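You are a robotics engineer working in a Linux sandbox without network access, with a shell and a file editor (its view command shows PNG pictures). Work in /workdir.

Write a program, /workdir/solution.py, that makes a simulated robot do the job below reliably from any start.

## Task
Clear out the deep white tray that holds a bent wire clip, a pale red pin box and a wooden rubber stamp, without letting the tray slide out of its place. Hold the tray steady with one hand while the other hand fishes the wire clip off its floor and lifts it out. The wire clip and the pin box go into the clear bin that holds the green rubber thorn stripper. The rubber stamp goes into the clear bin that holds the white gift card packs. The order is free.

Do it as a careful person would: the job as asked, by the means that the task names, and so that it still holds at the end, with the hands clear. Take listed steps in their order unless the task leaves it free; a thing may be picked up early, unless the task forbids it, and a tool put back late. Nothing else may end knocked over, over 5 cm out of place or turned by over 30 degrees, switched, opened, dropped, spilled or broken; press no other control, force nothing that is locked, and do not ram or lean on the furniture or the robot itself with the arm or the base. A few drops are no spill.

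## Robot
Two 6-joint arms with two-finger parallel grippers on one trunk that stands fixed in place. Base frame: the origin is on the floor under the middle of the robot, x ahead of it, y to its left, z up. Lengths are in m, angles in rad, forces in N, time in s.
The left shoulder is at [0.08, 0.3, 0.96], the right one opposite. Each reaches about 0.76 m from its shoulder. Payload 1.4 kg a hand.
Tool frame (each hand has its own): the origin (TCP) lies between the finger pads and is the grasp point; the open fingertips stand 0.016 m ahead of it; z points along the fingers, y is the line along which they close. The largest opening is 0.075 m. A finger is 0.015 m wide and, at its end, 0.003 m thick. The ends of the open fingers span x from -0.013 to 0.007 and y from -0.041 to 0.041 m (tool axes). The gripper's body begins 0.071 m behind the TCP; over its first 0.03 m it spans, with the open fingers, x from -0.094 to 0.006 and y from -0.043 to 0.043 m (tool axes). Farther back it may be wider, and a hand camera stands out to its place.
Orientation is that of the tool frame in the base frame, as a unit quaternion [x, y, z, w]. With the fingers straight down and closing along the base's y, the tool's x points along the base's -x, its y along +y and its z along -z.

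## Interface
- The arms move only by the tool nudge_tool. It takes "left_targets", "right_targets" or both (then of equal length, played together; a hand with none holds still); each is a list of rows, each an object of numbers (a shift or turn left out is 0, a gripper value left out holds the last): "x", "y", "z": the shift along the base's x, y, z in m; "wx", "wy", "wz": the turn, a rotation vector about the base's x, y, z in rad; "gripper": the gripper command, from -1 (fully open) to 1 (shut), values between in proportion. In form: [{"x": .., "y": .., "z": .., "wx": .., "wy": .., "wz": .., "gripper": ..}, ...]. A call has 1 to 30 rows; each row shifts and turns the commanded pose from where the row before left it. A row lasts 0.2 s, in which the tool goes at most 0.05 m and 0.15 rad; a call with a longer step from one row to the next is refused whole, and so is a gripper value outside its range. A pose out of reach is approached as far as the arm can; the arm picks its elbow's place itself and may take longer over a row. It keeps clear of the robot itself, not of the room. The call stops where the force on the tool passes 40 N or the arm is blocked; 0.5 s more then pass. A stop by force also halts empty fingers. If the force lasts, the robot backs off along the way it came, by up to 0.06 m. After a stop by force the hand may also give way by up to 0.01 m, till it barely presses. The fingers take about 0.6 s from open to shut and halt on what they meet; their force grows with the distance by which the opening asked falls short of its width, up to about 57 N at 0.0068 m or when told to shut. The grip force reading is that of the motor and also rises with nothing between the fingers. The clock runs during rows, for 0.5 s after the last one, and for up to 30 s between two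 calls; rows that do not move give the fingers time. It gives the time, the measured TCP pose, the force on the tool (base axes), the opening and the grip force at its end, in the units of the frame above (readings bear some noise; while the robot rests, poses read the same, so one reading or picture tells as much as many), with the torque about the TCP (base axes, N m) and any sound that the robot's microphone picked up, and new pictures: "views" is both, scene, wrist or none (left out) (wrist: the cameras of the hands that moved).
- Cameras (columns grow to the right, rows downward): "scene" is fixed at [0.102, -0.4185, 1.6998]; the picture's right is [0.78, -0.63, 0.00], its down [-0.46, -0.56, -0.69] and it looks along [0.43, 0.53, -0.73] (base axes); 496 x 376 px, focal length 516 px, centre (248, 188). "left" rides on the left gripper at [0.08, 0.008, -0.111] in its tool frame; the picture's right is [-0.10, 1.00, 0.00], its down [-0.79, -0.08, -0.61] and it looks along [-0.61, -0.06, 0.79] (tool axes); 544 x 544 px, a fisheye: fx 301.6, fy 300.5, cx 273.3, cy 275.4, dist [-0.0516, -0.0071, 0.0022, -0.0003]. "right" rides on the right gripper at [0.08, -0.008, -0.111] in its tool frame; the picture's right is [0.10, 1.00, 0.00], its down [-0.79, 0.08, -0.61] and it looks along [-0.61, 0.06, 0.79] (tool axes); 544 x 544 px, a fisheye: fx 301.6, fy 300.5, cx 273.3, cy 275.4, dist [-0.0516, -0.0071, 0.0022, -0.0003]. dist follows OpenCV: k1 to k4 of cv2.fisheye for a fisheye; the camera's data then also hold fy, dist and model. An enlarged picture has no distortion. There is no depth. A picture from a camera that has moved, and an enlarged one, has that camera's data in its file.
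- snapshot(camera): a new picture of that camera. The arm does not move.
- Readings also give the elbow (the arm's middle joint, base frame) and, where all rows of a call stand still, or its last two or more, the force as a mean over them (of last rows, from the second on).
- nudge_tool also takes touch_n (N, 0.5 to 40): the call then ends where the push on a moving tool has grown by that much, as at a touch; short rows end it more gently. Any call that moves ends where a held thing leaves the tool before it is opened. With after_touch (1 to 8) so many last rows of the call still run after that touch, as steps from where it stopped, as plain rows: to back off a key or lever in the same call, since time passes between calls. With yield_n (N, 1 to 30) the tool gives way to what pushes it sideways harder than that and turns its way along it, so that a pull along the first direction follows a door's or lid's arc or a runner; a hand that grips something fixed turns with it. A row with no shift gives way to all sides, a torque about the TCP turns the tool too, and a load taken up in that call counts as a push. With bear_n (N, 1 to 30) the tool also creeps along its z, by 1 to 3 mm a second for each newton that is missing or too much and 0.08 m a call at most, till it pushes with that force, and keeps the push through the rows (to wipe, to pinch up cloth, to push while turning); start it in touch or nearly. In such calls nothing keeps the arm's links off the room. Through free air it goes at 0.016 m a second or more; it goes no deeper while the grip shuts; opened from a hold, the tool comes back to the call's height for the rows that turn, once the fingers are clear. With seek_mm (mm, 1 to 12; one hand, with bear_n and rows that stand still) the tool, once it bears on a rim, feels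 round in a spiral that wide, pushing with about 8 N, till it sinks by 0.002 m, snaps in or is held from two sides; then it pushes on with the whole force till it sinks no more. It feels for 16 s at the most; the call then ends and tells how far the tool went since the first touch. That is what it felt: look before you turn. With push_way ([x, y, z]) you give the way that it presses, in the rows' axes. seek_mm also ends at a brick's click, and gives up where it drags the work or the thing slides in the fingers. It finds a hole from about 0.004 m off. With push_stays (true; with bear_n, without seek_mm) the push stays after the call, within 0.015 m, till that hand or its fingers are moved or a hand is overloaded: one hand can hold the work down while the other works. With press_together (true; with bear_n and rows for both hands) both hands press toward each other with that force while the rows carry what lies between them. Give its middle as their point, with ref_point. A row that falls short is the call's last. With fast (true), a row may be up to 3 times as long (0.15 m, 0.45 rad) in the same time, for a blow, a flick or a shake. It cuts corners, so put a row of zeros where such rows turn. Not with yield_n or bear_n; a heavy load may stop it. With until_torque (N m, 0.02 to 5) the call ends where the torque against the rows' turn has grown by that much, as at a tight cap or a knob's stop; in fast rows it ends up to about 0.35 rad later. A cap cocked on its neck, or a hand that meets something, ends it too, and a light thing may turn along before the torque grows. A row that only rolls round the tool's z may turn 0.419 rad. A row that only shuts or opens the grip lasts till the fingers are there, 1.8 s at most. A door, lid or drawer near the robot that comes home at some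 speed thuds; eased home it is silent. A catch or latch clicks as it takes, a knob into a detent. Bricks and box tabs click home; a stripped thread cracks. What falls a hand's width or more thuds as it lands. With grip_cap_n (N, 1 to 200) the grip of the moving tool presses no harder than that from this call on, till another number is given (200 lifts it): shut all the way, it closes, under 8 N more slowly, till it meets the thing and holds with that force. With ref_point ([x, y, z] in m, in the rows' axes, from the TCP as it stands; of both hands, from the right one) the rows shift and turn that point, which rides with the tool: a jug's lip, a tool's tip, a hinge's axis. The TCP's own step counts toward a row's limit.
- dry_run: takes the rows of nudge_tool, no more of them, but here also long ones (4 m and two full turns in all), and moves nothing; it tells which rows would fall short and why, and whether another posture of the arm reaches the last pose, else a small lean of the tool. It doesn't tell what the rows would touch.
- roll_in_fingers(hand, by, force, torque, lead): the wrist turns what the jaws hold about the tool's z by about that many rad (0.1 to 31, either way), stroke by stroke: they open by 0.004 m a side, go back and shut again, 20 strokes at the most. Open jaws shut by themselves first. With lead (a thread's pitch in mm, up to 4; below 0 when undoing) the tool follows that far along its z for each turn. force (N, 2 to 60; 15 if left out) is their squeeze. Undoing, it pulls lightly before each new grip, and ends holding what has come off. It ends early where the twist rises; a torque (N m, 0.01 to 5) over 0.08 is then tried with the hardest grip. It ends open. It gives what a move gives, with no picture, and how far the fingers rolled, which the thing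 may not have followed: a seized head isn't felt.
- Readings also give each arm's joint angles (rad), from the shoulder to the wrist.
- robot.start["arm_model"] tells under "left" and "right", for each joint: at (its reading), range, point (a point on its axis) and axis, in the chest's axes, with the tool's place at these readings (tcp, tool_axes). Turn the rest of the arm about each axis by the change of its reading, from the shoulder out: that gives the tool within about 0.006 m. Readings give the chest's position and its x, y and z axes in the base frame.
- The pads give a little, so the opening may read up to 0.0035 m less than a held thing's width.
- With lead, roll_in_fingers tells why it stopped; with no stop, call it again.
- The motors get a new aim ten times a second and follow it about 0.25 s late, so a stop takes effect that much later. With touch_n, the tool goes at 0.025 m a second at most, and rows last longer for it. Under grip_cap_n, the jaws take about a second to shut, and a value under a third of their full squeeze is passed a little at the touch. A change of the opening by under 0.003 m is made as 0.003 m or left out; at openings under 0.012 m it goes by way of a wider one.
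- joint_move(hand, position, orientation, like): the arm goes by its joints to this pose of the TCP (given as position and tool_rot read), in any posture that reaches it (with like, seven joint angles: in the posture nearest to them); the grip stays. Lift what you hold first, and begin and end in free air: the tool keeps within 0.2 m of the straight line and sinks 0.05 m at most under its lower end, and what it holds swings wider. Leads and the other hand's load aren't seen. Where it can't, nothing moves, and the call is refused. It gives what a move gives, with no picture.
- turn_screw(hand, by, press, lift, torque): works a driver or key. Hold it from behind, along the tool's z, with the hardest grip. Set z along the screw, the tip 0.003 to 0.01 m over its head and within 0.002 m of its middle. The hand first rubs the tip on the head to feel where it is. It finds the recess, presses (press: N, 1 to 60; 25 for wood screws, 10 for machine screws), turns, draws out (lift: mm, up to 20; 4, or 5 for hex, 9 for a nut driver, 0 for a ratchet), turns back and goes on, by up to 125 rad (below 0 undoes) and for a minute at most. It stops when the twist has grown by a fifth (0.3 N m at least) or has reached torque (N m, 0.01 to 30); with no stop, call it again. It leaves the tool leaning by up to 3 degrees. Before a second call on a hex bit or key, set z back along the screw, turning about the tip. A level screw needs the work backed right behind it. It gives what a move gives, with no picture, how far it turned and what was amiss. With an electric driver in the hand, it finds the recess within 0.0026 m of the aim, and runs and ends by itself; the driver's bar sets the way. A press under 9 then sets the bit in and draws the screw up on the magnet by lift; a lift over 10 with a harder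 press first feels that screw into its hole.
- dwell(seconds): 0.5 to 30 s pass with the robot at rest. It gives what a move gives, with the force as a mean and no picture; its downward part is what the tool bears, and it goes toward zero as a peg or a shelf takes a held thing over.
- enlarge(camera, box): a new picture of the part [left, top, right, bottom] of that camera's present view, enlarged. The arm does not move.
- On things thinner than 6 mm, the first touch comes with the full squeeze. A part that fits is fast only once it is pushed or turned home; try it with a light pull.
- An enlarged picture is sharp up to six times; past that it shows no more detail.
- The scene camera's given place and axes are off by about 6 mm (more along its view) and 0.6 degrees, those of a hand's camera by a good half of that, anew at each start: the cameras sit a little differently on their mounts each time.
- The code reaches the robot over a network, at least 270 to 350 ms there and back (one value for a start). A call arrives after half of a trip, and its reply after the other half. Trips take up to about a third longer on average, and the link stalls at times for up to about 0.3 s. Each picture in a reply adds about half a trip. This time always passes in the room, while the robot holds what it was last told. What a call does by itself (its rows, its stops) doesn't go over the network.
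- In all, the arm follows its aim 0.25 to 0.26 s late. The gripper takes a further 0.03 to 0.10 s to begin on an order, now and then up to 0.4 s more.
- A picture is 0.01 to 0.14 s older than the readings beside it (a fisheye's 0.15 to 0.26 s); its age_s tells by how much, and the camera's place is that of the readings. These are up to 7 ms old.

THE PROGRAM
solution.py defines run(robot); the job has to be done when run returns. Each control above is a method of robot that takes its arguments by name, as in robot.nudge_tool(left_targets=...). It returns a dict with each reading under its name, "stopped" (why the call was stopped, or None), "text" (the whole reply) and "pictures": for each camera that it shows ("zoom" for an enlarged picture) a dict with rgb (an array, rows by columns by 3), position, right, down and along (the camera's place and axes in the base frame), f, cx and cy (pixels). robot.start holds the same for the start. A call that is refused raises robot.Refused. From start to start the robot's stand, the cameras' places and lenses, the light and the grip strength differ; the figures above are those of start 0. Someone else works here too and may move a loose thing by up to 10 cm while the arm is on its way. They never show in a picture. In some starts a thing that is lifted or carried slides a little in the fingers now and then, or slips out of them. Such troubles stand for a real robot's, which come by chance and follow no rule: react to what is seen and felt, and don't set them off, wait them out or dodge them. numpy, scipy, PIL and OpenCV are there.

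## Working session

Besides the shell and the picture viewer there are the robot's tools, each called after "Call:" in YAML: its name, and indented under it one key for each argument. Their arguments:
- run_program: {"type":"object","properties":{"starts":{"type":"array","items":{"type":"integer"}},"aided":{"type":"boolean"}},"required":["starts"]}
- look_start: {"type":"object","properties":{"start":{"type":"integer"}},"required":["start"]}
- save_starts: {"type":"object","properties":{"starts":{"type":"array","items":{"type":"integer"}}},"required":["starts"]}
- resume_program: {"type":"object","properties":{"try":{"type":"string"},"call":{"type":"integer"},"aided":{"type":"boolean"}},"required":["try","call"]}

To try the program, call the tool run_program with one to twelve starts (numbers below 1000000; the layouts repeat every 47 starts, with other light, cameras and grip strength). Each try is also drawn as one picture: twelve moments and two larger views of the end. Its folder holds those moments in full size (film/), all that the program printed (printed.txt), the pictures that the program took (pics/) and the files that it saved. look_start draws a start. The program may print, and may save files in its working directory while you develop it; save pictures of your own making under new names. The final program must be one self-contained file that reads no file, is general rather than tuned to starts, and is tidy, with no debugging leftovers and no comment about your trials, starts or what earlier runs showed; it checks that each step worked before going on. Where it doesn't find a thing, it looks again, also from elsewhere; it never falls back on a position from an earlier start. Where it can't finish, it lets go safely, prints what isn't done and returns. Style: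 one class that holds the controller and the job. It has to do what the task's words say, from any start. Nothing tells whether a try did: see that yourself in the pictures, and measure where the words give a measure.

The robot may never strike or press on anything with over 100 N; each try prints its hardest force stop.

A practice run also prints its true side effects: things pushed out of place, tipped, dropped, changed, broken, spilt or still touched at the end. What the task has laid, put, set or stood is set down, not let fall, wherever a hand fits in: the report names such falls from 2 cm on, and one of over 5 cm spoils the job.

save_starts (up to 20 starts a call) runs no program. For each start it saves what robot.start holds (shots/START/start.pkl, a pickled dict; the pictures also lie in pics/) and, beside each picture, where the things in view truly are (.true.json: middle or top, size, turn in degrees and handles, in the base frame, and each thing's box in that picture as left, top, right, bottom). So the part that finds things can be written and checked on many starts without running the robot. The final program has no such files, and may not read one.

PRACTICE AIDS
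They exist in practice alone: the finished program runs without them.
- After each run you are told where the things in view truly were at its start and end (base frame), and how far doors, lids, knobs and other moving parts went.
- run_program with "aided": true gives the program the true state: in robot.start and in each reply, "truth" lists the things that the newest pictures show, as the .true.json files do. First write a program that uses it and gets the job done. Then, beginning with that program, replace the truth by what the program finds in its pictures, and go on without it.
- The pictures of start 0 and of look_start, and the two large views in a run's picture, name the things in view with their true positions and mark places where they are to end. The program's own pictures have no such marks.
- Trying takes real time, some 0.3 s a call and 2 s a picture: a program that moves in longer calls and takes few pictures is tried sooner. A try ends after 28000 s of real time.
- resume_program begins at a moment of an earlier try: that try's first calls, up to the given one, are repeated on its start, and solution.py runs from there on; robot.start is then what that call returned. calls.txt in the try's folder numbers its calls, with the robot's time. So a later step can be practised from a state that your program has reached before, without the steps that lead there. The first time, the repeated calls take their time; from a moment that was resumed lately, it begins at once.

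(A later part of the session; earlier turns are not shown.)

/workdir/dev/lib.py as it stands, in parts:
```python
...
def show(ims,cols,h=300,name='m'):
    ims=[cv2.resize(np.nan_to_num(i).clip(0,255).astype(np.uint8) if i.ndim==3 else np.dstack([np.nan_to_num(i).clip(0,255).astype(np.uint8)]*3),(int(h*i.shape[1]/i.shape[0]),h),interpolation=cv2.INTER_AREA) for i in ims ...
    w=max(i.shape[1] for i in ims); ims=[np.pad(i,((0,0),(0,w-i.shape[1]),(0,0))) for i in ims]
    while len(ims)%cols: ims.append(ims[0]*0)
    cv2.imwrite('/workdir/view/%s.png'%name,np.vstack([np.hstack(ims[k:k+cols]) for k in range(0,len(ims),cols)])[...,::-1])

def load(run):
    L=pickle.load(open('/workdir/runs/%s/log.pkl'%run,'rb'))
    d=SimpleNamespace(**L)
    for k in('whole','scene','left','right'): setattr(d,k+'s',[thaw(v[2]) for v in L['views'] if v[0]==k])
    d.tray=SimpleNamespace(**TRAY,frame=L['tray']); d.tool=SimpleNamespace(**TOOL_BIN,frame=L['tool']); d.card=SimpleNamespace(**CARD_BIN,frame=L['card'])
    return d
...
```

```bash
cd /workdir; cat dev/dbg.py dev/w1.py dev/w3.py dev/lib.py dev/p3.py dev/build.sh; ls runs
```

```text
import pickle,time,traceback
np.set_printoptions(linewidth=200,suppress=True,precision=1)
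LOG=open('log.txt','w'); FITS=[]; JOB=None
def P(*a,**k): print(*a,**k,file=LOG); LOG.flush()
def ht(T):
    z=T[:3,2]; return 'h%.0f t%.0f'%(np.degrees(np.arctan2(z[1],z[0])),np.degrees(np.arccos(-z[2])))
def rel(T,c=None): return ((T[:3,3]-(c or JOB.tray).frame[:3,3]*[1,1,0])*1e3).round().astype(int)
def vid(v): return getattr(v,'id',-1)
_ft,_fo,_fr,_pg,_pp,_pw=fit_thing,find_outline,fit_rim,plan_grips,plan_place,plan_wall_grip
def fit_thing(thing,views,seeds,penalty,tray,rng,former=()):
    t=time.process_time();f=_ft(thing,views,seeds,penalty,tray,rng,former)
    tr=JOB.truth.get(thing.name.split()[-1]);e=''
    if tr and 'tray' in JOB.truth:
        p=carry(f.frame,thing.points);mid=(p.min(0)+p.max(0))/2
        e=' err %s y%.0f t%.0f'%(((mid-tray.frame[:3,3]*[1,1,0]-(np.array(tr['centre'])-np.array(JOB.truth['tray']['centre'])*[1,1,0]))*1e3).round(),tr['yaw'],tr['tilt'])
    P('   fit',thing.name,[vid(v) for v in views],'n',len(seeds),rel(f.frame),'yaw %.0f lean %.0f gap %.0f'%(yaw_of(f.frame),np.degrees(lean_of(thing,f.frame)),1e3*(underside(thing,f.frame)-FLOOR)),'m',(f.matches*100).round().astype(int),'%.1fs'%(time.process_time()-t)+e)
    FITS.append((thing.name,[vid(v) for v in views],f.frame,f.matches,tray.frame));return f
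def find_outline(views,shape,*a):
    f=_fo(views,shape,*a);P('   outline',shape.name[-12:],[vid(v) for v in views],'%.2f'%f.score,f.frame[:2,3]*1e3,'%.1f'%yaw_of(f.frame));return f
def fit_rim(*a):
    f=_fr(*a);JOB.lastfit=f;return f
def plan_grips(hand,thing,sector,g,g0,rng):
    G=_pg(hand,thing,sector,g,g0,rng)
    P('   grips',*['%.0f %s %s o%.0f w%.0f c%.0f |'%(p.score*1e3,rel(p.tool),ht(p.tool),p.opening*1e3,p.width*1e3,1e3*clearance(g,carry(p.tool,hand_points(p.opening)))) for p in G[:3]]);return G
def plan_place(hand,thing,held,op,c,g,spare,rng):
    q=_pp(hand,thing,held,op,c,g,spare,rng);F=q.tool@held
    P('   place %.0f'%(q.score*1e3),rel(F,c),ht(q.tool),'perch %.0f lean %.0f cl %.0f %.0f'%(q.perch*1e3,np.degrees(lean_of(thing,F)),1e3*clearance(g,carry(F,thing.points)),1e3*clearance(g,carry(q.tool,hand_points(op)))))
    JOB.plans.append((thing.name,F,q.tool,op,c.frame,(g[...,0]*1e4).astype(np.uint16)));return q
def plan_wall_grip(*a):
    w=_pw(*a);P('   wall %.0f'%(w.score*1e3),rel(w.tool),ht(w.tool));return w
class Spy:
    def __init__(s,robot): s.r=robot;s.start=robot.start;s.Refused=robot.Refused;s.n=0
    def __getattr__(s,k):
        def call(**a):
            s.n+=1;r=getattr(s.r,k)(**a);JOB.see(r);return r
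        return call
class Dbg(TrayJob):
    def __init__(s,robot):
        global JOB
        JOB=s;s.log=[];s.views=[];s.truth={};s.plans=[];s.see(robot.start);super().__init__(Spy(robot))
    def see(s,r):
        t=r.get('truth') or []
        if isinstance(t,dict): t=t.get('things',[])
        for x in t:
            k={'ribbon tray':'tray'}.get(x['name'],x['name'].split()[-1] if x['name'] in('rubber stamp','bent wire clip','pin box') else x['name'])
            old=s.truth.get(k);s.truth[k]=x
            if old and k in('tray','tool bin','card bin','stamp','clip','box','lace roll') and (norm(np.subtract(old['centre'],x['centre']))>.0025): P('   TRUTH',k,np.multiply(old['centre'],1e3),'->',np.multiply(x['centre'],1e3),x['yaw'],x['tilt'])
        if 'text' in r and 'time_s' in r:
            L=[l for l in r['text'].split('\n') if l and not l.startswith(('left_','right_','chest','time_s','truth')) and 'allow a turn' not in l and 'picture' not in l]
            if L: P('   TEXT',str(L)[:300])
    def send(s,hand,aims,opening=None,**o):
        a0=hand.aim;q0=s.joints(hand)
        try: super().send(hand,aims,opening,**o)
        finally: s.log.append(dict(h=hand.side,a0=a0,q0=q0,aims=aims,q=s.joints(hand),T=s.where(hand),A=s.aimed(hand),r={k:v for k,v in s.state.items() if k!='pictures'},o=o,op=opening,n=s.robot.n))
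    def keep(s,kind,v,T):
        v.id=len(s.views);s.views.append((kind,s.robot.n,{**vars(v),'rgb':np.nan_to_num(v.rgb).astype(np.uint8)},T));return v
    def look(s,hand):
        p=s.where(hand);v=super().look(hand);d=step_between(p,s.where(hand));s.keep(hand.side,v,s.where(hand))
        P('  look',v.id,hand.side,'call',s.robot.n,'sc %.0f'%s.lastfit.score,d[:3]*1e3,np.degrees(d[3:]));return v
    def zoom(s,p,r): return s.keep('scene',super().zoom(p,r),None)
    def settle(s,hand,goal,*a,**k):
        n=s.robot.n;e=super().settle(hand,goal,*a,**k)
        P('  settle',rel(goal),'calls',s.robot.n-n,'lack',e*1e3,'lead',step_between(s.where(hand),s.aimed(hand))[:3]*1e3,s.state[hand.side+'_ft_force']);return e
    def grip(s,hand,o,f=None):
        p=s.where(hand);w=super().grip(hand,o,f);P('  grip %.0f -> %.1f'%(o*1e3,w*1e3),s.state[hand.side+'_grasp_force'],'moved',step_between(p,s.where(hand))[:3]*1e3);return w
    def check_load(s,hand):
        h=hand.held;v=super().check_load(hand);d=step_between(np.eye(4),hand.held@inv(h));P('  slid',d[:3]*1e3,np.degrees(d[3:]),'w',s.width(hand));return v
    def fit_tray(s,v,g):
        super().fit_tray(v,g);P('  tray sc %.0f'%s.lastfit.score,s.tray.frame[:2,3]*1e3,'%.1f'%yaw_of(s.tray.frame))
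    def save(s): pickle.dump(dict(log=s.log,views=s.views,fits=FITS,plans=s.plans,tray=s.tray.frame,tool=s.containers[1].frame,card=s.containers[2].frame,scene=s.scene.frame,err={h.side:h.errors for h in s.hands}),open('log.pkl','wb'))
def wrap(name):
    def f(s,*a,**k):
        P(name,*[getattr(x,'name',getattr(x,'side','')) for x in a],'t%.0f'%s.state['time_s'],'call',s.robot.n)
        try: return getattr(TrayJob,name)(s,*a,**k)
        except Setback as e: P('SETBACK in',name,e);raise
    setattr(Dbg,name,f)
for n in 'fill transfer survey inspect find hold_tray approach pick set_down'.split():
    if hasattr(TrayJob,n): wrap(n)
def run(robot):
    j=Dbg(robot)
    try: j.run()
    finally: j.save();P('END t%.0f'%j.state['time_s'],[t.done for t in j.things])
exec(open('/workdir/dev/lib.py').read())
L=pickle.load(open('runs/%s/log.pkl'%sys.argv[1],'rb'))
ims=[]
for k in map(int,sys.argv[2:]):
    v=thaw(L['views'][k][2]); im=np.nan_to_num(v.rgb).astype(np.uint8).copy()
    for name,ids,F,m,tray in L['fits']:
        if k in ids and m[ids.index(k)]>.15:
            t={'pin box':pin_box,'rubber stamp':rubber_stamp,'wire clip':wire_clip}[name]()
            for p in project(v,carry(F,t.points[:60] if t.radius else t.corners)): cv2.circle(im,tuple(np.round(p-.5).astype(int).tolist()),1,(0,255,255),-1)
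    cv2.putText(im,str(k),(5,25),0,.8,(255,255,0),2); ims.append(im)
show(ims,min(4,len(ims)),400)
exec(open('/workdir/dev/lib.py').read())
T={t.name:t for t in(pin_box(),rubber_stamp(),wire_clip())}
ims=[]
for run in sys.argv[2:]:
    L=pickle.load(open('runs/%s/log.pkl'%run,'rb'));P=L['plans']
    for k,(name,F,tool,op,c,g) in enumerate(P):
        if (k+1<len(P) and P[k+1][0]==name) or name[:3] not in sys.argv[1]: continue
        i,j=cells_of(c[:3,3]);S=3
        im=cv2.applyColorMap((np.clip(g/1e4-FLOOR,0,.075)/.075*255).astype(np.uint8),cv2.COLORMAP_JET)[...,::-1]
        im=cv2.resize(im,None,fx=S,fy=S,interpolation=cv2.INTER_NEAREST)
        def px(p): return tuple((((p[:2]-GROUND[0,0,:2])/CELL+.5)*S).astype(int)[::-1].tolist())
        for p in carry(F,lowest_points(T[name],F[:3,:3])): cv2.circle(im,px(p),2,(255,255,255),-1)
        for p in carry(tool,hand_points(op)):
            if p[2]<.975: cv2.circle(im,px(p),1,(255,0,255),-1)
        if name[:3]!='rub': cv2.circle(im,px(carry(c,np.array([[-.072,.04,0]]))[0]),int(.021/CELL*S),(255,255,255),1)
        im=im[S*(i-72):S*(i+72),S*(j-54):S*(j+54)][::-1,::-1].copy();cv2.putText(im,run[4:],(5,20),0,.6,(255,255,255),1);ims.append(im)
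show(ims,min(8,len(ims)),320)
import pickle,json,time,glob,sys,os
exec(''.join(open(f).read() for f in sorted(glob.glob('/workdir/src/[a-y]_*.py'))))
sys.path.insert(0,'/workdir/dev')
from cam import dots
np.set_printoptions(linewidth=200,suppress=True,precision=1)
def pic(f):
    p=json.load(open(f[:-4]+'.json')); p['rgb']=cv2.imread(f)[...,::-1].copy(); return p
def thaw(v):
    v=SimpleNamespace(**v); v.rgb=v.rgb.astype(np.float32)
    if v.fisheye is not None:
        r,c=np.indices(v.rgb.shape[:2]); v.rgb[np.hypot(c-v.centre[0],r-v.centre[1])>0.985*v.focal[0]]=np.nan
    return v
def freeze(v): return {**vars(v),'rgb':np.nan_to_num(v.rgb).astype(np.uint8)}
def show(ims,cols,h=300,name='m'):
    ims=[cv2.resize(np.nan_to_num(i).clip(0,255).astype(np.uint8) if i.ndim==3 else np.dstack([np.nan_to_num(i).clip(0,255).astype(np.uint8)]*3),(int(h*i.shape[1]/i.shape[0]),h),interpolation=cv2.INTER_AREA) for i in ims]
    w=max(i.shape[1] for i in ims); ims=[np.pad(i,((0,0),(0,w-i.shape[1]),(0,0))) for i in ims]
    while len(ims)%cols: ims.append(ims[0]*0)
    cv2.imwrite('/workdir/view/%s.png'%name,np.vstack([np.hstack(ims[k:k+cols]) for k in range(0,len(ims),cols)])[...,::-1])

def load(run):
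    L=pickle.load(open('/workdir/runs/%s/log.pkl'%run,'rb'))
    d=SimpleNamespace(**L)
    for k in('whole','scene','left','right'): setattr(d,k+'s',[thaw(v[2]) for v in L['views'] if v[0]==k])
    d.tray=SimpleNamespace(**TRAY,frame=L['tray']); d.tool=SimpleNamespace(**TOOL_BIN,frame=L['tool']); d.card=SimpleNamespace(**CARD_BIN,frame=L['card'])
    return d
RUNS=['009_start3']+['010_start%d'%k for k in (7,8,10,12,14,19,20,22,24)]
exec(open('/workdir/dev/lib.py').read())
st=pickle.load(open('shots/0/start.pkl','rb'))
def mk(side): return SimpleNamespace(model=arm_chain(st['arm_model'][side],pose(st['chest position'],np.transpose(st['chest axes']))))
L,R=mk('left'),mk('right')
def ht(T): 
    z=T[:3,2]; return 'h%.0f t%.0f'%(np.degrees(np.arctan2(z[1],z[0])),np.degrees(np.arccos(-z[2])))
if not os.path.exists('/tmp/cont.pkl'):
    o=[]
    for r in RUNS:
        d=load(r); o.append((d.tray,d.card,d.tool,[contents_of(d.card,[d.scenes[2]]+d.rights[:4],d.tray),contents_of(d.tool,[d.scenes[1]]+d.lefts[:4],d.tray)]))
    pickle.dump(o,open('/tmp/cont.pkl','wb'))
ims=[]
for tray,card,tool,cont in pickle.load(open('/tmp/cont.pkl','rb')):
    rng=np.random.default_rng(0); c=tray.frame[:3,3]*[1,1,0]
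    box,clip=pin_box(),wire_clip()
    box.frame=pose(c+[0,-.015,.924]);clip.frame=pose(c+[0,.0625,.911])
    C=[tray,card,tool];things=[box,clip];out=''
    for t,h,b in((clip,L,tool),(box,L,tool)):
        g0=ground_of(C,cont+[cloud_of(o) for o in things if o is not t]);g=ground_of(C,cont+[cloud_of(o) for o in things])
        G=plan_grips(h,t,facing(h.model,t.frame)+np.array([-70,70]),g,g0,rng);best=None
        for p in G[:2]:
            held=inv(p.tool)@t.frame;op=p.width+.014
            q=plan_place(h,t,held,op,b,g0,spare_places(box,b,g0) if t is clip else None,rng);F=q.tool@held
            s=' '.join(map(str,['%.0f'%(p.score*1e3),((p.tool[:3,3]-c)*1e3).round().astype(int),ht(p.tool),'| %.0f'%(q.score*1e3),((F[:3,3]-b.frame[:3,3]*[1,1,0])*1e3).round().astype(int)[:2],ht(q.tool),'p%.0f l%.0f cl %.0f %.0f'%(q.perch*1e3,np.degrees(lean_of(t,F)),1e3*clearance(g0,carry(F,t.points)),1e3*clearance(g0,carry(q.tool,hand_points(op))))]))
            if best is None or p.score+q.score>best[0]: best=(p.score+q.score,F,s)
        t.frame=best[1];out+=best[2]+'  ||  '
    print(out)
    g=ground_of(C,cont+[cloud_of(o) for o in things])[...,0]
    i,j=cells_of(tool.frame[:3,3])
    ims.append(cv2.applyColorMap((np.clip(g[i-72:i+72,j-54:j+54]-FLOOR,0,.075)/.075*255).astype(np.uint8),cv2.COLORMAP_JET)[::-1,::-1,::-1])
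show(ims,5,340)
#!/bin/bash
cd /workdir; cat src/[a-y]_*.py > main.py
if [ -n "$1" ]; then cat main.py dev/$1 > solution.py; else cat src/z_*.py >> main.py; cp main.py solution.py; fi
python3 -m pyflakes solution.py 2>/dev/null | head; python3 -c "import ast;ast.parse(open('solution.py').read())"; wc -l solution.py
003_start5
004_start2
005_start0
005_start1
005_start11
005_start13
005_start19
005_start20
005_start21
005_start24
005_start26
005_start4
005_start6
005_start9
006_start2
007_start2
008_start2
008_start21
008_start9
009_start3
010_start10
010_start12
010_start14
010_start19
010_start20
010_start22
010_start24
010_start7
010_start8
011_start0
012_start0
012_start1
012_start2
012_start3
```

```bash
cd /workdir; cat runs/012_start1/log.txt | cut -c1-220; ls runs/012_start1
```

```text
fill bin with the gift cards  t0 call 0
survey t0 call 0
   outline tray [-1] 0.80 [532. -44.] 0.0
   outline tray [0] 0.69 [532. -45.] -0.5
  tray sc 121 [536.  -42.8] -0.3
   outline orn stripper [-1] 0.81 [560. 176.] 0.0
   outline orn stripper [1] 0.77 [558. 174.] 0.0
   outline e gift cards [-1] 0.59 [ 558. -248.] 0.0
   outline e gift cards [2] 0.53 [ 555. -247.] -0.5
inspect right bin with the gift cards t4 call 8
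  look 3 right call 10 sc 99 [ -0.3 -24.7 -16.5] [-1.2  4.7 -1.7]
  look 4 right call 12 sc 28 [ 0.1 -0.4  0.5] [ 0.   0.  -0.2]
  look 5 right call 14 sc 113 [-1.8  2.4  0.1] [0.9 0.7 0.4]
  look 6 right call 16 sc 88 [-1.9  2.9  2.8] [0.2 0.1 0.2]
   outline e gift cards [2, 4, 5, 6] 0.46 [ 555. -250.] 0.0
find rubber stamp bin with the gift cards t35 call 16
   fit rubber stamp [0, 3] n 38808 [  1 -74 930] yaw -177 lean 0 gap 0 m [84 93] 1.1s err [1. 1. 0.] y0 t0
   fit wire clip [0, 3] n 16632 [  1  62 911] yaw -0 lean 0 gap -0 m [72 66] 0.6s err [2. 2. 2.] y90 t3
   fit pin box [0, 3] n 33264 [  2 -15 924] yaw -1 lean 0 gap 0 m [102 101] 1.1s err [ 2. -0.  0.] y0 t0
transfer right left rubber stamp bin with the gift cards t35 call 16
   grips 26 [  1 -77 957] h87 t31 o54 w27 c13 | 26 [ -3 -72 960] h-23 t36 o55 w27 c11 | 26 [  0 -76 956] h62 t26 o55 w27 c12 |
   place 32 [ 49   4 930] h-22 t30 perch 0 lean 1 cl 904 12
   place 31 [ 53  -8 930] h57 t36 perch 0 lean 0 cl 904 9
   place 31 [ 50   8 931] h-19 t28 perch 0 lean 2 cl 11 14
approach right rubber stamp bin with the gift cards  t35 call 16
  look 7 right call 18 sc 108 [-0.6 -2.6 -0.4] [-0.5 -0.2 -0.1]
   fit rubber stamp [7, 8] n 27730 [ -1 -77 930] yaw 9 lean 0 gap 0 m [31 91] 0.9s err [-1. -2.  0.] y0 t0
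   fit rubber stamp [7, 8, 0, 3] n 1 [  0 -75 930] yaw -178 lean 0 gap 0 m [30 89 87 88] 0.7s err [-0. -0.  0.] y0 t0
  settle [   1  -77 1005] calls 1 lack [-1.3 -1.9 -3.1] lead [-10.1  -1.7  -4.7] [-12.4, -1.5, -5.6]
  look 9 right call 21 sc 104 [ 0.7 -0.4  0.7] [ 0.1 -0.4  0. ]
   fit rubber stamp [9, 10] n 27730 [ -1 -77 930] yaw 9 lean 0 gap 0 m [29 91] 0.9s err [-1. -2.  0.] y0 t0
   fit rubber stamp [9, 10, 7, 8, 0, 3] n 1 [ -1 -76 930] yaw -177 lean 0 gap 0 m [28 89 29 90 88 87] 1.0s err [-1. -1.  0.] y0 t0
   grips 26 [ -1 -78 957] h84 t31 o56 w27 c12 |
pick right rubber stamp  t50 call 22
  grip 56 -> 57.0 0.1 moved [1.5 1.1 0.6]
  settle [  -1  -78 1009] calls 4 lack [4.1 1.4 2.6] lead [-3.2 -1.  10.2] [12.2, 2.8, 4.6]
  settle [ -1 -78 997] calls 4 lack [1.6 0.7 4.4] lead [-6.9 -2.   5.9] [7.2, 2.2, 2.6]
  settle [ -1 -78 979] calls 2 lack [2.7 0.1 1.5] lead [-3.4 -1.1 -1. ] [-5.5, -2.4, -2.3]
  settle [ -1 -78 967] calls 1 lack [-1.4  0.2 -2.1] lead [-4.8 -0.9 -3.1] [-13.0, -4.7, -5.2]
  settle [ -1 -78 957] calls 3 lack [ 0.2  0.7 -0.1] lead [-1.5  1.3  6. ] [-10.0, -2.0, -5.2]
   TRUTH stamp [ 540. -105.  943.] -> [ 540. -105.  948.] 0.0 0
  grip 0 -> 25.6 20.4 moved [-0.   0.8  3.7]
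   TRUTH stamp [ 540. -105.  948.] -> [ 556.  -99. 1001.] -2.0 7
  look 11 right call 40 sc 82 [ 1.3 -2.5 -3.7] [-0.2  0.2 -0.1]
   fit rubber stamp [11, 12] n 3000 [ 19 -67 991] yaw -177 lean 4 gap 59 m [75 89] 0.6s err [4. 1. 0.] y-2 t7
  slid [-1.   1.2  0.8] [-4.9  4.1  0.8] w 0.0258
set_down right bin with the gift cards t82 call 41
   place 32 [ 49  -4 930] h-28 t35 perch 0 lean 1 cl 904 12
   TRUTH stamp [ 557.  -98. 1003.] -> [ 528. -102. 1063.] -1.0 19
   TRUTH stamp [ 528. -102. 1063.] -> [ 609. -239. 1060.] -103.0 11
  tray sc 120 [536.  -42.8] -0.3
  look 14 right call 45 sc 15 [0.3 0.1 1.3] [ 0.1 -0.2  0. ]
   fit rubber stamp [14, 15] n 3000 [  70 -212 1045] yaw 78 lean 9 gap 113 m [70 58] 0.6s err [ 3. -5. -3.] y-103 t11
  slid [ 1.7 -0.1 -1.6] [0.9 2.3 2.1] w 0.0258
   place 32 [ 49  -6 931] h-30 t37 perch 0 lean 1 cl 904 9
   TRUTH stamp [ 609. -238. 1060.] -> [ 611. -239. 1048.] -103.0 10
   TRUTH stamp [ 611. -239. 1048.] -> [ 608. -237.  997.] -103.0 3
   TRUTH stamp [ 608. -237.  997.] -> [ 609. -237.  986.] -103.0 2
  settle [  65 -212  998] calls 2 lack [-0.6 -0.3  0.1] lead [ 0.6 -1.8 -0.9] [-11.4, -3.2, -5.2]
   TRUTH stamp [ 609. -237.  986.] -> [ 609. -237.  956.] -104.0 1
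   TRUTH stamp [ 609. -237.  956.] -> [ 611. -237.  965.] -104.0 1
  settle [  65 -212  980] calls 2 lack [-0.9 -0.3  2.1] lead [ 0.2 -2.3 12.9] [5.3, 1.9, 0.6]
   TRUTH stamp [ 611. -237.  965.] -> [ 609. -237.  957.] -104.0 1
  settle [  65 -212  968] calls 1 lack [ 1.2  0.2 -1.6] lead [ 1.4 -2.1 11.4] [9.6, 3.2, 2.8]
   TRUTH stamp [ 609. -237.  957.] -> [ 612. -237.  947.] -103.0 2
  settle [  65 -212  958] calls 1 lack [-0.9  0.3 -0.9] lead [ 0.5 -1.8 10.5] [10.1, 2.8, 2.9]
   TRUTH stamp [ 612. -237.  947.] -> [ 613. -237.  943.] -103.0 0
  grip 40 -> 39.7 0.1 moved [0.3 0.1 4.3]
survey t107 call 55
   outline tray [16] 0.72 [535.  -43.8] -0.3
  tray sc 121 [535.8 -43. ] -0.2
   outline orn stripper [17] 0.77 [558. 174.] 0.0
   outline e gift cards [18] 0.54 [ 555. -248.] -0.5
inspect right bin with the gift cards t110 call 59
  look 19 right call 61 sc 100 [0.8 2.3 3.9] [ 0.3 -0.5  0.3]
  look 20 right call 63 sc 25 [ 0.4 -1.2  0. ] [ 0.   0.  -0.2]
  look 21 right call 65 sc 111 [0.3 1.4 1.4] [ 0.4 -0.2 -0.1]
  look 22 right call 67 sc 90 [-0.5  1.9  1.1] [0.1 0.  0.1]
   outline e gift cards [18, 20, 21, 22] 0.49 [ 555. -250.] 0.0
find rubber stamp bin with the gift cards t133 call 67
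   fit rubber stamp [16, 19] n 38808 [ -5 -14 933] yaw -59 lean 0 gap 0 m [-7  0] 1.0s err [-71. 195.  -4.] y-103 t0
   fit rubber stamp [18, 20, 21, 22] n 22690 [  72 -210  930] yaw 78 lean 0 gap 0 m [ 74  87 -37  92] 3.1s err [-1. -3.  0.] y-103 t0
   fit wire clip [16, 19] n 16642 [  0  62 910] yaw -0 lean 0 gap -1 m [76 72] 0.5s err [0. 3. 1.] y90 t3
   fit pin box [16, 19] n 33274 [  1 -14 924] yaw -0 lean 0 gap 0 m [102 106] 0.9s err [1. 1. 0.] y0 t0
fill bin with the thorn stripper  t133 call 67
survey t133 call 67
   outline tray [23] 0.72 [534.8 -44. ] -0.2
  tray sc 121 [535.8 -43. ] -0.4
   outline orn stripper [24] 0.78 [558. 174.] 0.0
   outline e gift cards [25] 0.55 [ 556.1 -247. ] -0.5
inspect left bin with the thorn stripper t142 call 71
  look 26 left call 73 sc 90 [ -6.7 -15.3   2.5] [-0.2 -1.4 -0. ]
  look 27 left call 75 sc 19 [0. 0. 0.] [0. 0. 0.]
  look 28 left call 77 sc 105 [-1.6 -0.3 -0. ] [-0.4  0.2 -0.2]
  look 29 left call 79 sc 99 [0.1 0.  1.3] [ 0.  -0.1 -0.1]
   outline orn stripper [24, 27, 28, 29] 0.55 [558. 173.] 0.0
find wire clip bin with the thorn stripper t166 call 79
   fit wire clip [23, 26] n 16642 [  0  62 910] yaw -0 lean 0 gap -1 m [74 74] 0.5s err [0. 2. 1.] y90 t3
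find pin box bin with the thorn stripper t166 call 79
   fit pin box [23, 26] n 33274 [  2 -14 924] yaw -1 lean 0 gap 0 m [101  99] 1.0s err [2. 1. 0.] y0 t0
transfer left right wire clip bin with the thorn stripper t166 call 79
   grips 16 [ 10  76 927] h19 t42 o35 w5 c11 | 16 [ 12  77 926] h22 t41 o33 w5 c11 | 12 [ -4  50 922] h-85 t43 o51 w19 c12 |
   place 37 [  1  18 912] h-76 t41 perch 0 lean 2 cl 14 11
   place 32 [-10  -9 912] h-71 t42 perch 0 lean 1 cl 906 12
   place 39 [-12 -34 911] h-76 t29 perch 0 lean 2 cl 10 27
hold_tray right  t166 call 79
   wall 9 [-75 -82 964] h75 t30
  settle [ -75  -82 1009] calls 2 lack [-0.7 -0.3 -0.1] lead [-2.7  0.6  6.8] [5.1, 1.3, 2.8]
  look 30 right call 83 sc 96 [ 0.  -2.1 -0.5] [-0.2  0.1 -0.4]
  settle [-75 -82 986] calls 1 lack [-0.7 -0.  -0.9] lead [-3.3  0.6  5.9] [3.6, 1.8, 0.8]
  settle [-75 -82 974] calls 1 lack [ 0.4 -0.5 -0.7] lead [-2.9  0.   5.3] [2.3, 0.9, 1.0]
  settle [-75 -82 964] calls 1 lack [ 0.5  0.5 -0.4] lead [-2.4  0.5  4.9] [4.1, 1.1, 1.1]
   TRUTH tray [540. -30. 936.] -> [537. -31. 937.] 89.0 1
  grip 0 -> 2.9 12.6 moved [-1.7  0.2 -2.2]
approach left wire clip bin with the thorn stripper  t190 call 87
  look 31 left call 89 sc 58 [ 4.1 -0.6 -3.4] [ 0.1  0.4 -0. ]
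   fit wire clip [31, 32] n 12682 [ -2  62 911] yaw 0 lean 0 gap -0 m [86 77] 0.5s err [-4.  2.  1.] y90 t2
   fit wire clip [31, 32, 23, 26] n 1 [ -1  62 911] yaw -0 lean 0 gap -0 m [85 63 65 74] 0.5s err [-3.  2.  0.] y90 t2
  settle [ 10  76 998] calls 1 lack [ 0.7  1.5 -2.8] lead [ 0.9  0.2 -7.1] [1.2, -1.8, 2.2]
  look 33 left call 92 sc 61 [-0.1 -1.5 -0.6] [-0.1 -0.2 -0.1]
   fit wire clip [33, 34] n 12898 [ -2  62 911] yaw 0 lean 1 gap 0 m [85 78] 0.6s err [-3.  3.  1.] y90 t2
   fit wire clip [33, 34, 31, 32, 23, 26] n 1 [ -1  62 911] yaw -0 lean 0 gap -0 m [82 65 87 70 51 71] 0.8s err [-2.  2.  1.] y90 t2
   grips 16 [ 13  79 923] h22 t37 o29 w6 c10 |
pick left wire clip  t200 call 93
  grip 29 -> 29.1 0.1 moved [-0.1 -0.1 -2. ]
  settle [ 13  79 998] calls 2 lack [-1.1  0.1  1.9] lead [0.4 2.9 5.9] [1.0, -1.2, 0.0]
  settle [ 13  79 963] calls 3 lack [-0.3 -0.1  3.3] lead [ 0.6  0.5 -3.5] [-5.7, 4.0, -1.6]
  settle [ 13  79 945] calls 1 lack [ 0.2  0.9 -1.9] lead [ 0.8  1.4 -5.4] [-11.6, 7.6, -3.9]
  settle [ 13  79 933] calls 1 lack [0.4 0.1 0.7] lead [ 1.2  1.5 -4.7] [3.3, -3.6, 1.1]
  settle [ 13  79 923] calls 4 lack [ 0.8 -1.3  1.8] lead [0.6 1.8 8.1] [12.2, -10.3, 1.7]
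   TRUTH clip [543.  24. 914.] -> [541.  27. 917.] 87.0 4
  grip 0 -> 2.9 28.8 moved [-0.4  0.4  2.8]
   TRUTH clip [541.  27. 917.] -> [ 545.   32. 1025.] 88.0 13
  look 35 left call 108 sc 53 [ 1.7  1.4 -0.2] [ 0.1 -0.4  0.1]
   fit wire clip [35, 36] n 3000 [  -1   69 1021] yaw -4 lean 16 gap 106 m [82 53] 0.5s err [-3.  1. -3.] y88 t14
  slid [ 2.4  3.8 -1.6] [ 7.5  1.2 -1.3] w 0.0029
  grip 32 -> 31.7 0.1 moved [3.1 0.4 0.6]
set_down left bin with the thorn stripper t234 call 112
   place 40 [-52 -14 912] h56 t37 perch 0 lean 2 cl 13 7
   TRUTH clip [ 545.   31. 1026.] -> [ 520.  166. 1023.] 113.0 14
  tray sc 117 [529.9 -43.8] -0.7
  look 38 left call 115 sc 18 [0. 0. 0.] [0. 0. 0.]
   fit wire clip [38, 39] n 3000 [ -22  202 1019] yaw 20 lean 16 gap 103 m [80 63] 0.5s err [-10.   7.  -3.] y113 t14
  slid [ 0.1  0.8 -1.2] [-0.9 -1.6 -1. ] w 0.0029
   place 39 [-11  21 911] h-40 t38 perch 0 lean 2 cl 13 10
   TRUTH clip [ 520.  166. 1024.] -> [ 540.  190. 1028.] 19.0 2
   TRUTH clip [ 540.  190. 1028.] -> [544. 191. 946.] 19.0 2
   TRUTH clip [544. 191. 946.] -> [543. 191. 950.] 18.0 2
  settle [ 37 225 961] calls 2 lack [-0.2  0.6  3.1] lead [0.2 2.1 7.1] [0.3, 0.3, -1.4]
   TRUTH clip [543. 191. 950.] -> [542. 191. 938.] 18.0 2
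  settle [ 37 225 943] calls 1 lack [-0.1  0.1 -3.4] lead [0.1 2.2 3.8] [3.8, -0.1, -0.2]
   TRUTH clip [542. 191. 938.] -> [541. 191. 921.] 18.0 2
  settle [ 37 225 931] calls 1 lack [ 1.  -1.5  1.9] lead [1.2 0.7 5.6] [-3.8, -1.1, -1.8]
   TRUTH clip [541. 191. 921.] -> [544. 191. 921.] 18.0 2
   TRUTH clip [544. 191. 921.] -> [543. 191. 918.] 19.0 2
  settle [ 37 225 921] calls 4 lack [-1.1  0.6 -4.4] lead [ -3.3   1.2 -12.4] [-2.1, 1.2, 1.5]
  grip 17 -> 16.7 0.1 moved [0.1 0.7 0.1]
survey t261 call 127
   outline tray [40] 0.69 [528.9 -44.8] -0.2
  tray sc 117 [529.9 -43.9] -0.6
   outline orn stripper [41] 0.78 [558. 174.] 0.0
   outline e gift cards [42] 0.55 [ 555.1 -248. ] 0.0
inspect left bin with the thorn stripper t263 call 131
  look 43 left call 133 sc 95 [-4.6  0.4  1.5] [-0.  -0.1  0.1]
  look 44 left call 135 sc 16 [-0.   0.1 -0.1] [ 0.1 -0.  -0.1]
  look 45 left call 137 sc 98 [-2.3 -0.4 -2. ] [ 0.1  0.3 -0.1]
  look 46 left call 139 sc 98 [0.2 0.  1.4] [-0.1 -0.1  0. ]
   outline orn stripper [41, 44, 45, 46] 0.52 [557. 174.] 0.0
find wire clip bin with the thorn stripper t287 call 139
   fit wire clip [40, 43] n 16632 [ 41 -24 914] yaw 147 lean 0 gap -0 m [20  1] 0.5s err [  34. -244.   -1.] y19 t3
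   fit wire clip [41, 44, 45, 46] n 11890 [ 14 230 911] yaw -72 lean 0 gap -0 m [26  0 21 32] 1.9s err [ 4.  9. -3.] y19 t3
   fit wire clip [41, 44, 45, 46, 40, 43] n 75610 [ 14 230 911] yaw -72 lean 0 gap -0 m [27  0 21 32  0  0] 5.3s err [ 4.  9. -3.] y19 t3
SETBACK in find the wire clip was not found
SETBACK in fill the wire clip was not found
fill bin with the thorn stripper  t287 call 139
survey t287 call 139
   outline tray [47] 0.70 [528.9 -44.8] -0.6
  tray sc 117 [530.  -43.8] -0.7
   outline orn stripper [48] 0.78 [558. 174.] 0.0
   outline e gift cards [49] 0.56 [ 556.1 -248. ] -0.5
inspect left bin with the thorn stripper t300 call 143
  look 50 left call 145 sc 95 [1.  0.7 0.5] [ 0.  -0.1  0.1]
  look 51 left call 147 sc 17 [0. 0. 0.] [0. 0. 0.]
  look 52 left call 149 sc 96 [-1.1 -1.  -0.4] [ 0.2  0.2 -0.3]
  look 53 left call 151 sc 99 [-0.5 -0.6 -0.1] [-0.1  0.1 -0. ]
   outline orn stripper [48, 51, 52, 53] 0.54 [557. 174.] 0.0
find wire clip bin with the thorn stripper t324 call 151
   fit wire clip [47, 50] n 16632 [ 41 -21 914] yaw 153 lean 0 gap -0 m [17  3] 0.6s err [  34. -242.   -2.] y19 t3
   fit wire clip [48, 51, 52, 53] n 11890 [ 14 231 911] yaw -72 lean 0 gap 0 m [27  0 17 32] 2.3s err [ 4. 10. -3.] y19 t3
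   fit wire clip [48, 51, 52, 53, 47, 50] n 75610 [ 14 231 911] yaw -73 lean 0 gap 0 m [27  0 17 32  0  0] 6.4s err [ 4. 10. -3.] y19 t3
SETBACK in find the wire clip was not found
SETBACK in fill the wire clip was not found
fill bin with the thorn stripper  t324 call 151
survey t324 call 151
   outline tray [54] 0.69 [528.9 -44.8] -0.7
  tray sc 117 [529.8 -43.9] -0.7
   outline orn stripper [55] 0.78 [558. 174.] 0.0
   outline e gift cards [56] 0.56 [ 556.1 -248. ] -0.5
inspect left bin with the thorn stripper t339 call 155
  look 57 left call 157 sc 94 [ 0.5 -0.5  1.1] [-0.1 -0.1  0. ]
  look 58 left call 159 sc 16 [-0.1  0.   0.6] [-0.  -0.1 -0. ]
  look 59 left call 161 sc 97 [ 0.1  0.9 -1. ] [ 0.2  0.1 -0. ]
  look 60 left call 163 sc 98 [-0.1 -0.9  1.1] [-0.  -0.1 -0.1]
   outline orn stripper [55, 58, 59, 60] 0.54 [557. 174.] 0.0
find wire clip bin with the thorn stripper t363 call 163
   fit wire clip [54, 57] n 16632 [ 42 -24 914] yaw 148 lean 0 gap -0 m [17  3] 0.6s err [  35. -244.   -2.] y19 t3
   fit wire clip [55, 58, 59, 60] n 11890 [ 14 231 911] yaw -72 lean 0 gap -0 m [27  0 20 32] 2.1s err [ 4. 10. -3.] y19 t3
   fit wire clip [55, 58, 59, 60, 54, 57] n 75610 [ 14 231 911] yaw -72 lean 0 gap -0 m [27  0 20 32  0  0] 6.0s err [ 4. 10. -3.] y19 t3
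SETBACK in find the wire clip was not found
SETBACK in fill the wire clip was not found
fill bin with the thorn stripper  t363 call 163
survey t363 call 163
   outline tray [61] 0.69 [529.8 -44.9] -0.7
  tray sc 118 [530.  -43.7] -0.8
   outline orn stripper [62] 0.78 [558. 174.] 0.0
   outline e gift cards [63] 0.56 [ 556.1 -248. ] -0.5
inspect left bin with the thorn stripper t376 call 167
  look 64 left call 169 sc 96 [ 0.4 -0.2  1.3] [-0.1 -0.2 -0.2]
  look 65 left call 171 sc 16 [0.8 0.8 1.2] [-0.1  0.   0.1]
  look 66 left call 173 sc 97 [-0.3 -0.2 -1.5] [ 0.2  0.2 -0. ]
  look 67 left call 175 sc 99 [-0.3 -0.3 -0.3] [-0.   0.1 -0.1]
   outline orn stripper [62, 65, 66, 67] 0.54 [557. 174.] 0.0
find wire clip bin with the thorn stripper t400 call 175
   fit wire clip [61, 64] n 16632 [ 41 -24 914] yaw 148 lean 0 gap -0 m [19  2] 0.6s err [  34. -244.   -1.] y19 t3
   fit wire clip [62, 65, 66, 67] n 11890 [ 14 230 911] yaw -73 lean 0 gap -0 m [27  0 17 33] 2.2s err [ 4.  9. -3.] y19 t3
   fit wire clip [62, 65, 66, 67, 61, 64] n 75610 [ 14 231 911] yaw -73 lean 0 gap 0 m [27  0 17 33  0  0] 6.3s err [ 4.  9. -3.] y19 t3
SETBACK in find the wire clip was not found
SETBACK in fill the wire clip was not found
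fill bin with the thorn stripper  t400 call 175
survey t400 call 175
   outline tray [68] 0.69 [529.  -44.7] -0.3
  tray sc 118 [529.8 -43.7] -0.7
   outline orn stripper [69] 0.78 [558. 174.] 0.0
   outline e gift cards [70] 0.56 [ 556.1 -248. ] -0.5
inspect left bin with the thorn stripper t414 call 179
  look 71 left call 181 sc 96 [0.5 0.6 1.6] [-0.1 -0.2  0.1]
  look 72 left call 183 sc 16 [-0.2 -0.3  0. ] [-0.1  0.  -0.1]
  look 73 left call 185 sc 98 [-1.  -0.7 -2.3] [ 0.   0.4 -0.1]
  look 74 left call 187 sc 99 [0.2 0.3 1.4] [-0.1 -0.2 -0. ]
   outline orn stripper [69, 72, 73, 74] 0.53 [558. 174.] 0.0
find wire clip bin with the thorn stripper t439 call 187
   fit wire clip [68, 71] n 16632 [ 42 -21 914] yaw 150 lean 0 gap -0 m [20  1] 0.6s err [  34. -242.   -1.] y19 t3
   fit wire clip [69, 72, 73, 74] n 11890 [ 14 230 911] yaw -72 lean 0 gap 0 m [25  0 18 32] 2.4s err [ 4.  9. -3.] y19 t3
   fit wire clip [69, 72, 73, 74, 68, 71] n 75610 [ 14 230 911] yaw -72 lean 0 gap -0 m [25  0 18 32  0  0] 7.2s err [ 4.  9. -3.] y19 t3
SETBACK in find the wire clip was not found
SETBACK in fill the wire clip was not found
fill bin with the thorn stripper  t439 call 187
survey t439 call 187
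   outline tray [75] 0.69 [528.8 -44.7] -0.2
  tray sc 117 [530.  -43.8] -0.7
   outline orn stripper [76] 0.77 [558. 174.] 0.0
   outline e gift cards [77] 0.56 [ 556.1 -247. ] -0.5
inspect left bin with the thorn stripper t454 call 191
  look 78 left call 193 sc 96 [-0.5 -0.5  1. ] [-0.  -0.1  0. ]
  look 79 left call 195 sc 16 [ 0.3 -0.1  0.5] [ 0.1 -0.  -0.1]
  look 80 left call 197 sc 97 [-1.5  0.6 -2.4] [0.2 0.5 0.1]
  look 81 left call 199 sc 97 [-0.1 -0.7  1.8] [-0.1 -0.2 -0.1]
   outline orn stripper [76, 79, 80, 81] 0.54 [557. 174.] 0.0
find wire clip bin with the thorn stripper t478 call 199
   fit wire clip [75, 78] n 16632 [ 41 -22 914] yaw 149 lean 0 gap -0 m [20  1] 0.6s err [  34. -242.   -1.] y19 t3
   fit wire clip [76, 79, 80, 81] n 11890 [ 14 230 911] yaw -73 lean 0 gap 0 m [26  0 19 32] 2.2s err [ 4.  9. -3.] y19 t3
   fit wire clip [76, 79, 80, 81, 75, 78] n 75610 [ 14 230 911] yaw -72 lean 0 gap -0 m [26  0 19 32  0  0] 6.4s err [ 4.  9. -3.] y19 t3
SETBACK in find the wire clip was not found
SETBACK in fill the wire clip was not found
END t492 [np.True_, False, False]
calls.txt
film
film.png
log.pkl
log.txt
pics
printed.txt
solution.py
```

```bash
cd /workdir; python3 dev/w1.py 012_start1 24 27 28 29 41 44 45 46
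```

```text
(no output)
```

View /workdir/view/m.png

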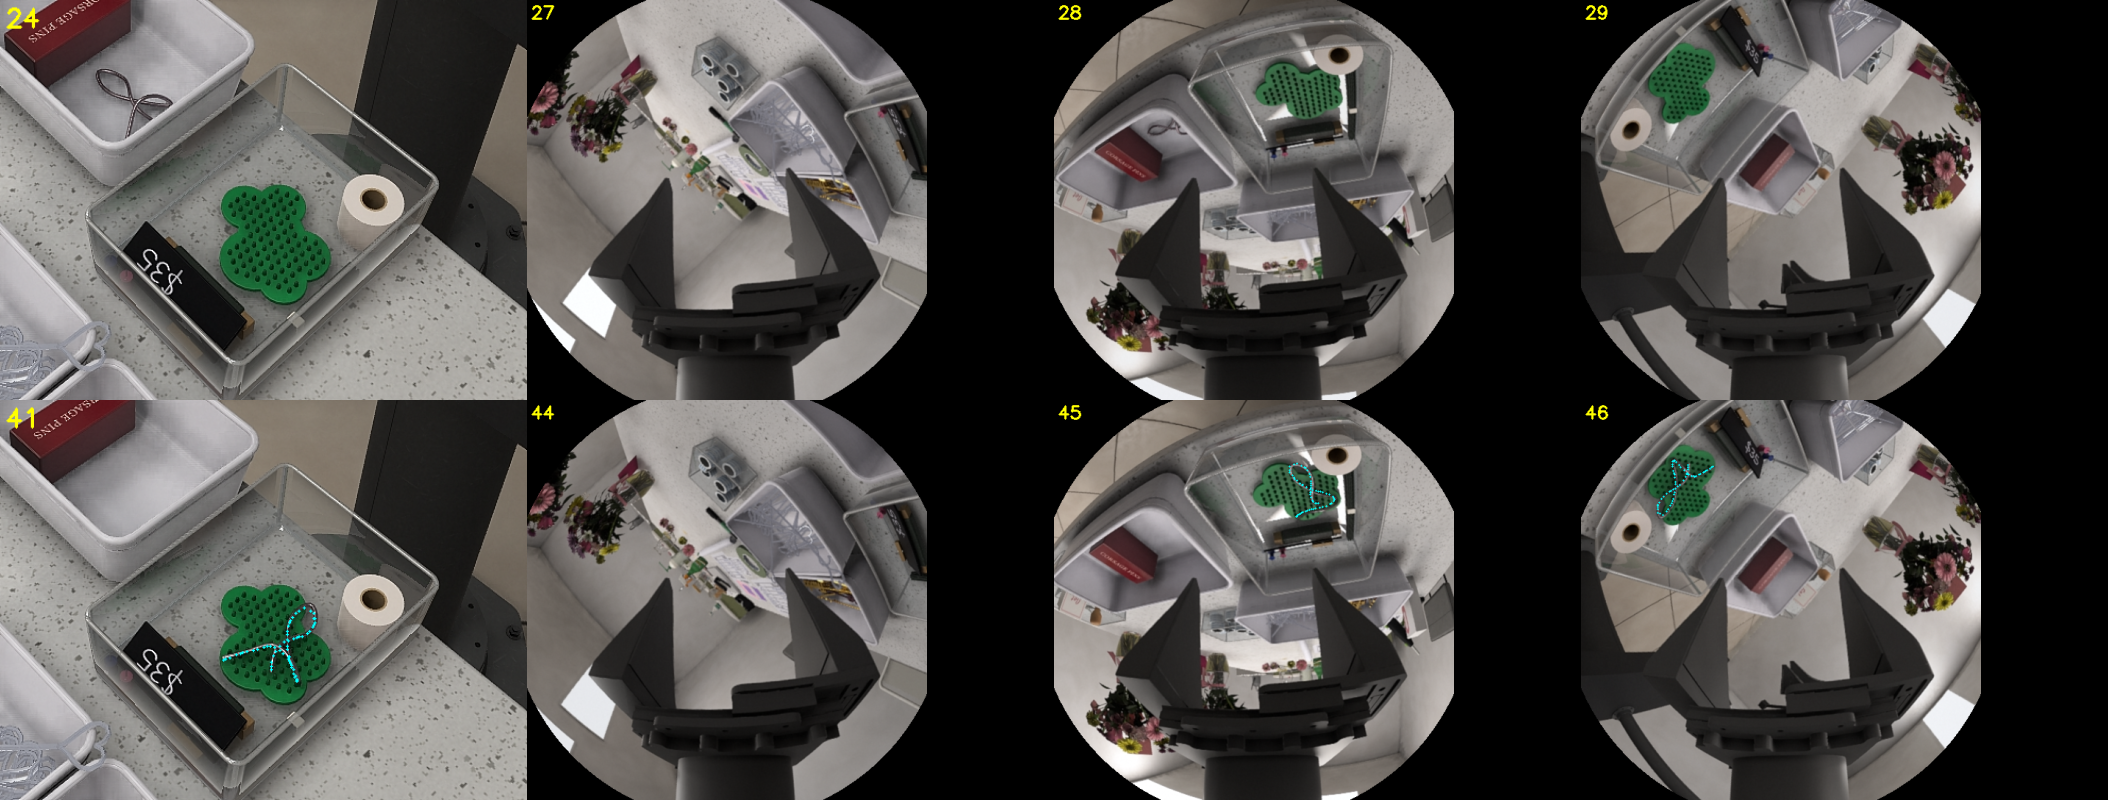

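```bash
cd /workdir; cat > dev/w4.py <<'EOF'
exec(open('/workdir/dev/lib.py').read())
ims=[]
for run in sys.argv[1:]:
    L=pickle.load(open('runs/%s/log.pkl'%run,'rb'))
    for side in('right','left'):
        V=[v for v in L['views'] if v[0]==side]
        k=0
        for kind,n,v,T in V[:4]:
            z=T[:3,2];print(run,side,v['id'],T[:3,3]*1e3,'h%.0f t%.0f'%(np.degrees(np.arctan2(z[1],z[0])),np.degrees(np.arccos(-z[2]))),v['frame'][:3,3]*1e3)
            ims.append(v['rgb'])
show(ims,8,250)
EOF
python3 dev/w4.py 012_start0 012_start1 012_start2 012_start3; grep -n "look_from" -A12 src_v2/*.py | head -60
```

```text
012_start0 right 3 [ 441.5   -8.  1053.8] h29 t29 [ 462.4  -66.6 1169.3]
012_start0 right 4 [ 447.2  106.2 1077.5] h75 t50 [ 491.    -8.5 1123.7]
012_start0 right 5 [ 493.3  -95.3 1041.4] h17 t30 [ 381.  -138.3 1093.9]
012_start0 right 6 [ 517.9 -154.7 1061.9] h59 t40 [ 532.9 -269.3 1124.2]
012_start0 left 26 [ 434.7  111.8 1068.5] h-44 t30 [ 451.6  211.2 1171.7]
012_start0 left 27 [ 596.5  249.2 1109. ] h29 t50 [ 492.   151.2 1125.9]
012_start0 left 28 [ 508.2  239.5 1038.5] h-15 t30 [ 383.4  280.4 1098.2]
012_start0 left 29 [ 552.9  287.3 1061.5] h-44 t40 [ 533.5  413.1 1129.4]
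012_start1 right 3 [ 443.9 -105.2 1054.6] h48 t27 [ 471.9 -196.6 1153.8]
012_start1 right 4 [ 622.7 -148.6 1092.6] h16 t51 [ 493.2 -115.1 1125.7]
012_start1 right 5 [ 504.6 -201.9 1035.1] h18 t29 [ 386.1 -244.  1091.5]
012_start1 right 6 [ 552.4 -243.2 1072. ] h60 t40 [ 532.7 -372.9 1114.3]
012_start1 left 26 [ 436.5  -15.7 1074.8] h-43 t32 [ 452.3   69.4 1169.3]
012_start1 left 27 [ 618.1   68.9 1111.3] h-15 t60 [ 493.6   41.5 1125. ]
012_start1 left 28 [ 499.4  134.7 1037.5] h-17 t30 [ 389.7  172.7 1091.8]
012_start1 left 29 [ 527.   182.7 1070.5] h-60 t50 [ 535.   302.6 1114.9]
012_start2 right 3 [ 440.   -23.9 1069. ] h43 t30 [ 458.5 -118.1 1168.5]
012_start2 right 4 [ 626.4  -85.1 1111.9] h15 t60 [ 492.8  -52.2 1125.8]
012_start2 right 5 [ 511.4 -143.  1032.8] h15 t30 [ 391.  -181.7 1088.6]
012_start2 right 6 [ 525.  -181.8 1070.2] h60 t50 [ 535.5 -312.4 1114.5]
012_start2 left 26 [ 444.8   63.4 1072.8] h-41 t29 [ 462.8  151.6 1180.9]
012_start2 left 27 [ 628.2  134.3 1088.2] h-15 t51 [ 495.3  105.1 1124. ]
012_start2 left 28 [ 509.   194.2 1031.9] h-16 t30 [ 389.4  236.8 1092.7]
012_start2 left 29 [ 560.8  228.6 1086.7] h-59 t50 [ 537.1  364.9 1112.7]
012_start3 right 3 [ 444.6  -13.1 1048.3] h26 t19 [ 480.1  -69.4 1168.1]
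012_start3 right 4 [ 456.2  117.1 1075.9] h76 t49 [ 502.2   -2.9 1123.3]
012_start3 right 5 [ 509.1  -85.2 1043.1] h16 t30 [ 391.4 -128.9 1098.1]
012_start3 right 6 [ 531.8 -133.8 1069.1] h60 t50 [ 543.5 -262.1 1115.8]
012_start3 left 14 [ 463.   120.8 1058.8] h-50 t27 [ 499.4  202.1 1164.9]
012_start3 left 15 [ 607.6  142.2 1078.8] h30 t60 [ 513.2  162.9 1178.2]
012_start3 left 16 [ 514.9  244.3 1035.4] h-17 t28 [ 398.1  288.2 1095.8]
012_start3 left 17 [ 565.8  283.5 1090.9] h-60 t50 [ 544.   418.6 1113.3]
src_v2/f_job.py:131:    def look_from(self, hand, eye, sights):
src_v2/f_job.py-132-        """Takes the hand's camera to near the eye, turned so that the sights show above the fingers."""
src_v2/f_job.py-133-        axes = tool_axes(*grid(np.arange(-90, 91, 15.0), np.arange(20, 71, 10.0), np.arange(-120, 121, 30.0)).T)
src_v2/f_job.py-134-        tools = pose(eye - axes @ hand.mount[:3, 3], axes)
src_v2/f_job.py-135-        lowest = carry(tools, hand_points(FULL_OPENING))[..., 2].min(-1)
src_v2/f_job.py-136-        tools = raised(tools, np.maximum(SAFE_HEIGHT - lowest, 0))
src_v2/f_job.py-137-        joints, spare = inverse(hand.model, tools, hand.aim)
src_v2/f_job.py-138-        rays = carry(inv(tools @ hand.mount), sights)
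src_v2/f_job.py-139-        rays /= norm(rays, axis=-1, keepdims=True)
src_v2/f_job.py-140-        missed = (ramp(rays[..., 2], 0.75, 0.5) + ramp(rays[..., 1], -0.2, 0.2)).mean(-1)
src_v2/f_job.py-141-        cost = missed + 0.03 * norm(joints - hand.aim, axis=1)
src_v2/f_job.py-142-        cost += 5 * np.maximum(SAFE_HEIGHT - lowest, 0) + 10 * ramp(spare, 0.2, -0.5)
src_v2/f_job.py-143-        self.move(hand, tools[cost.argmin()], pace=0.04)
```

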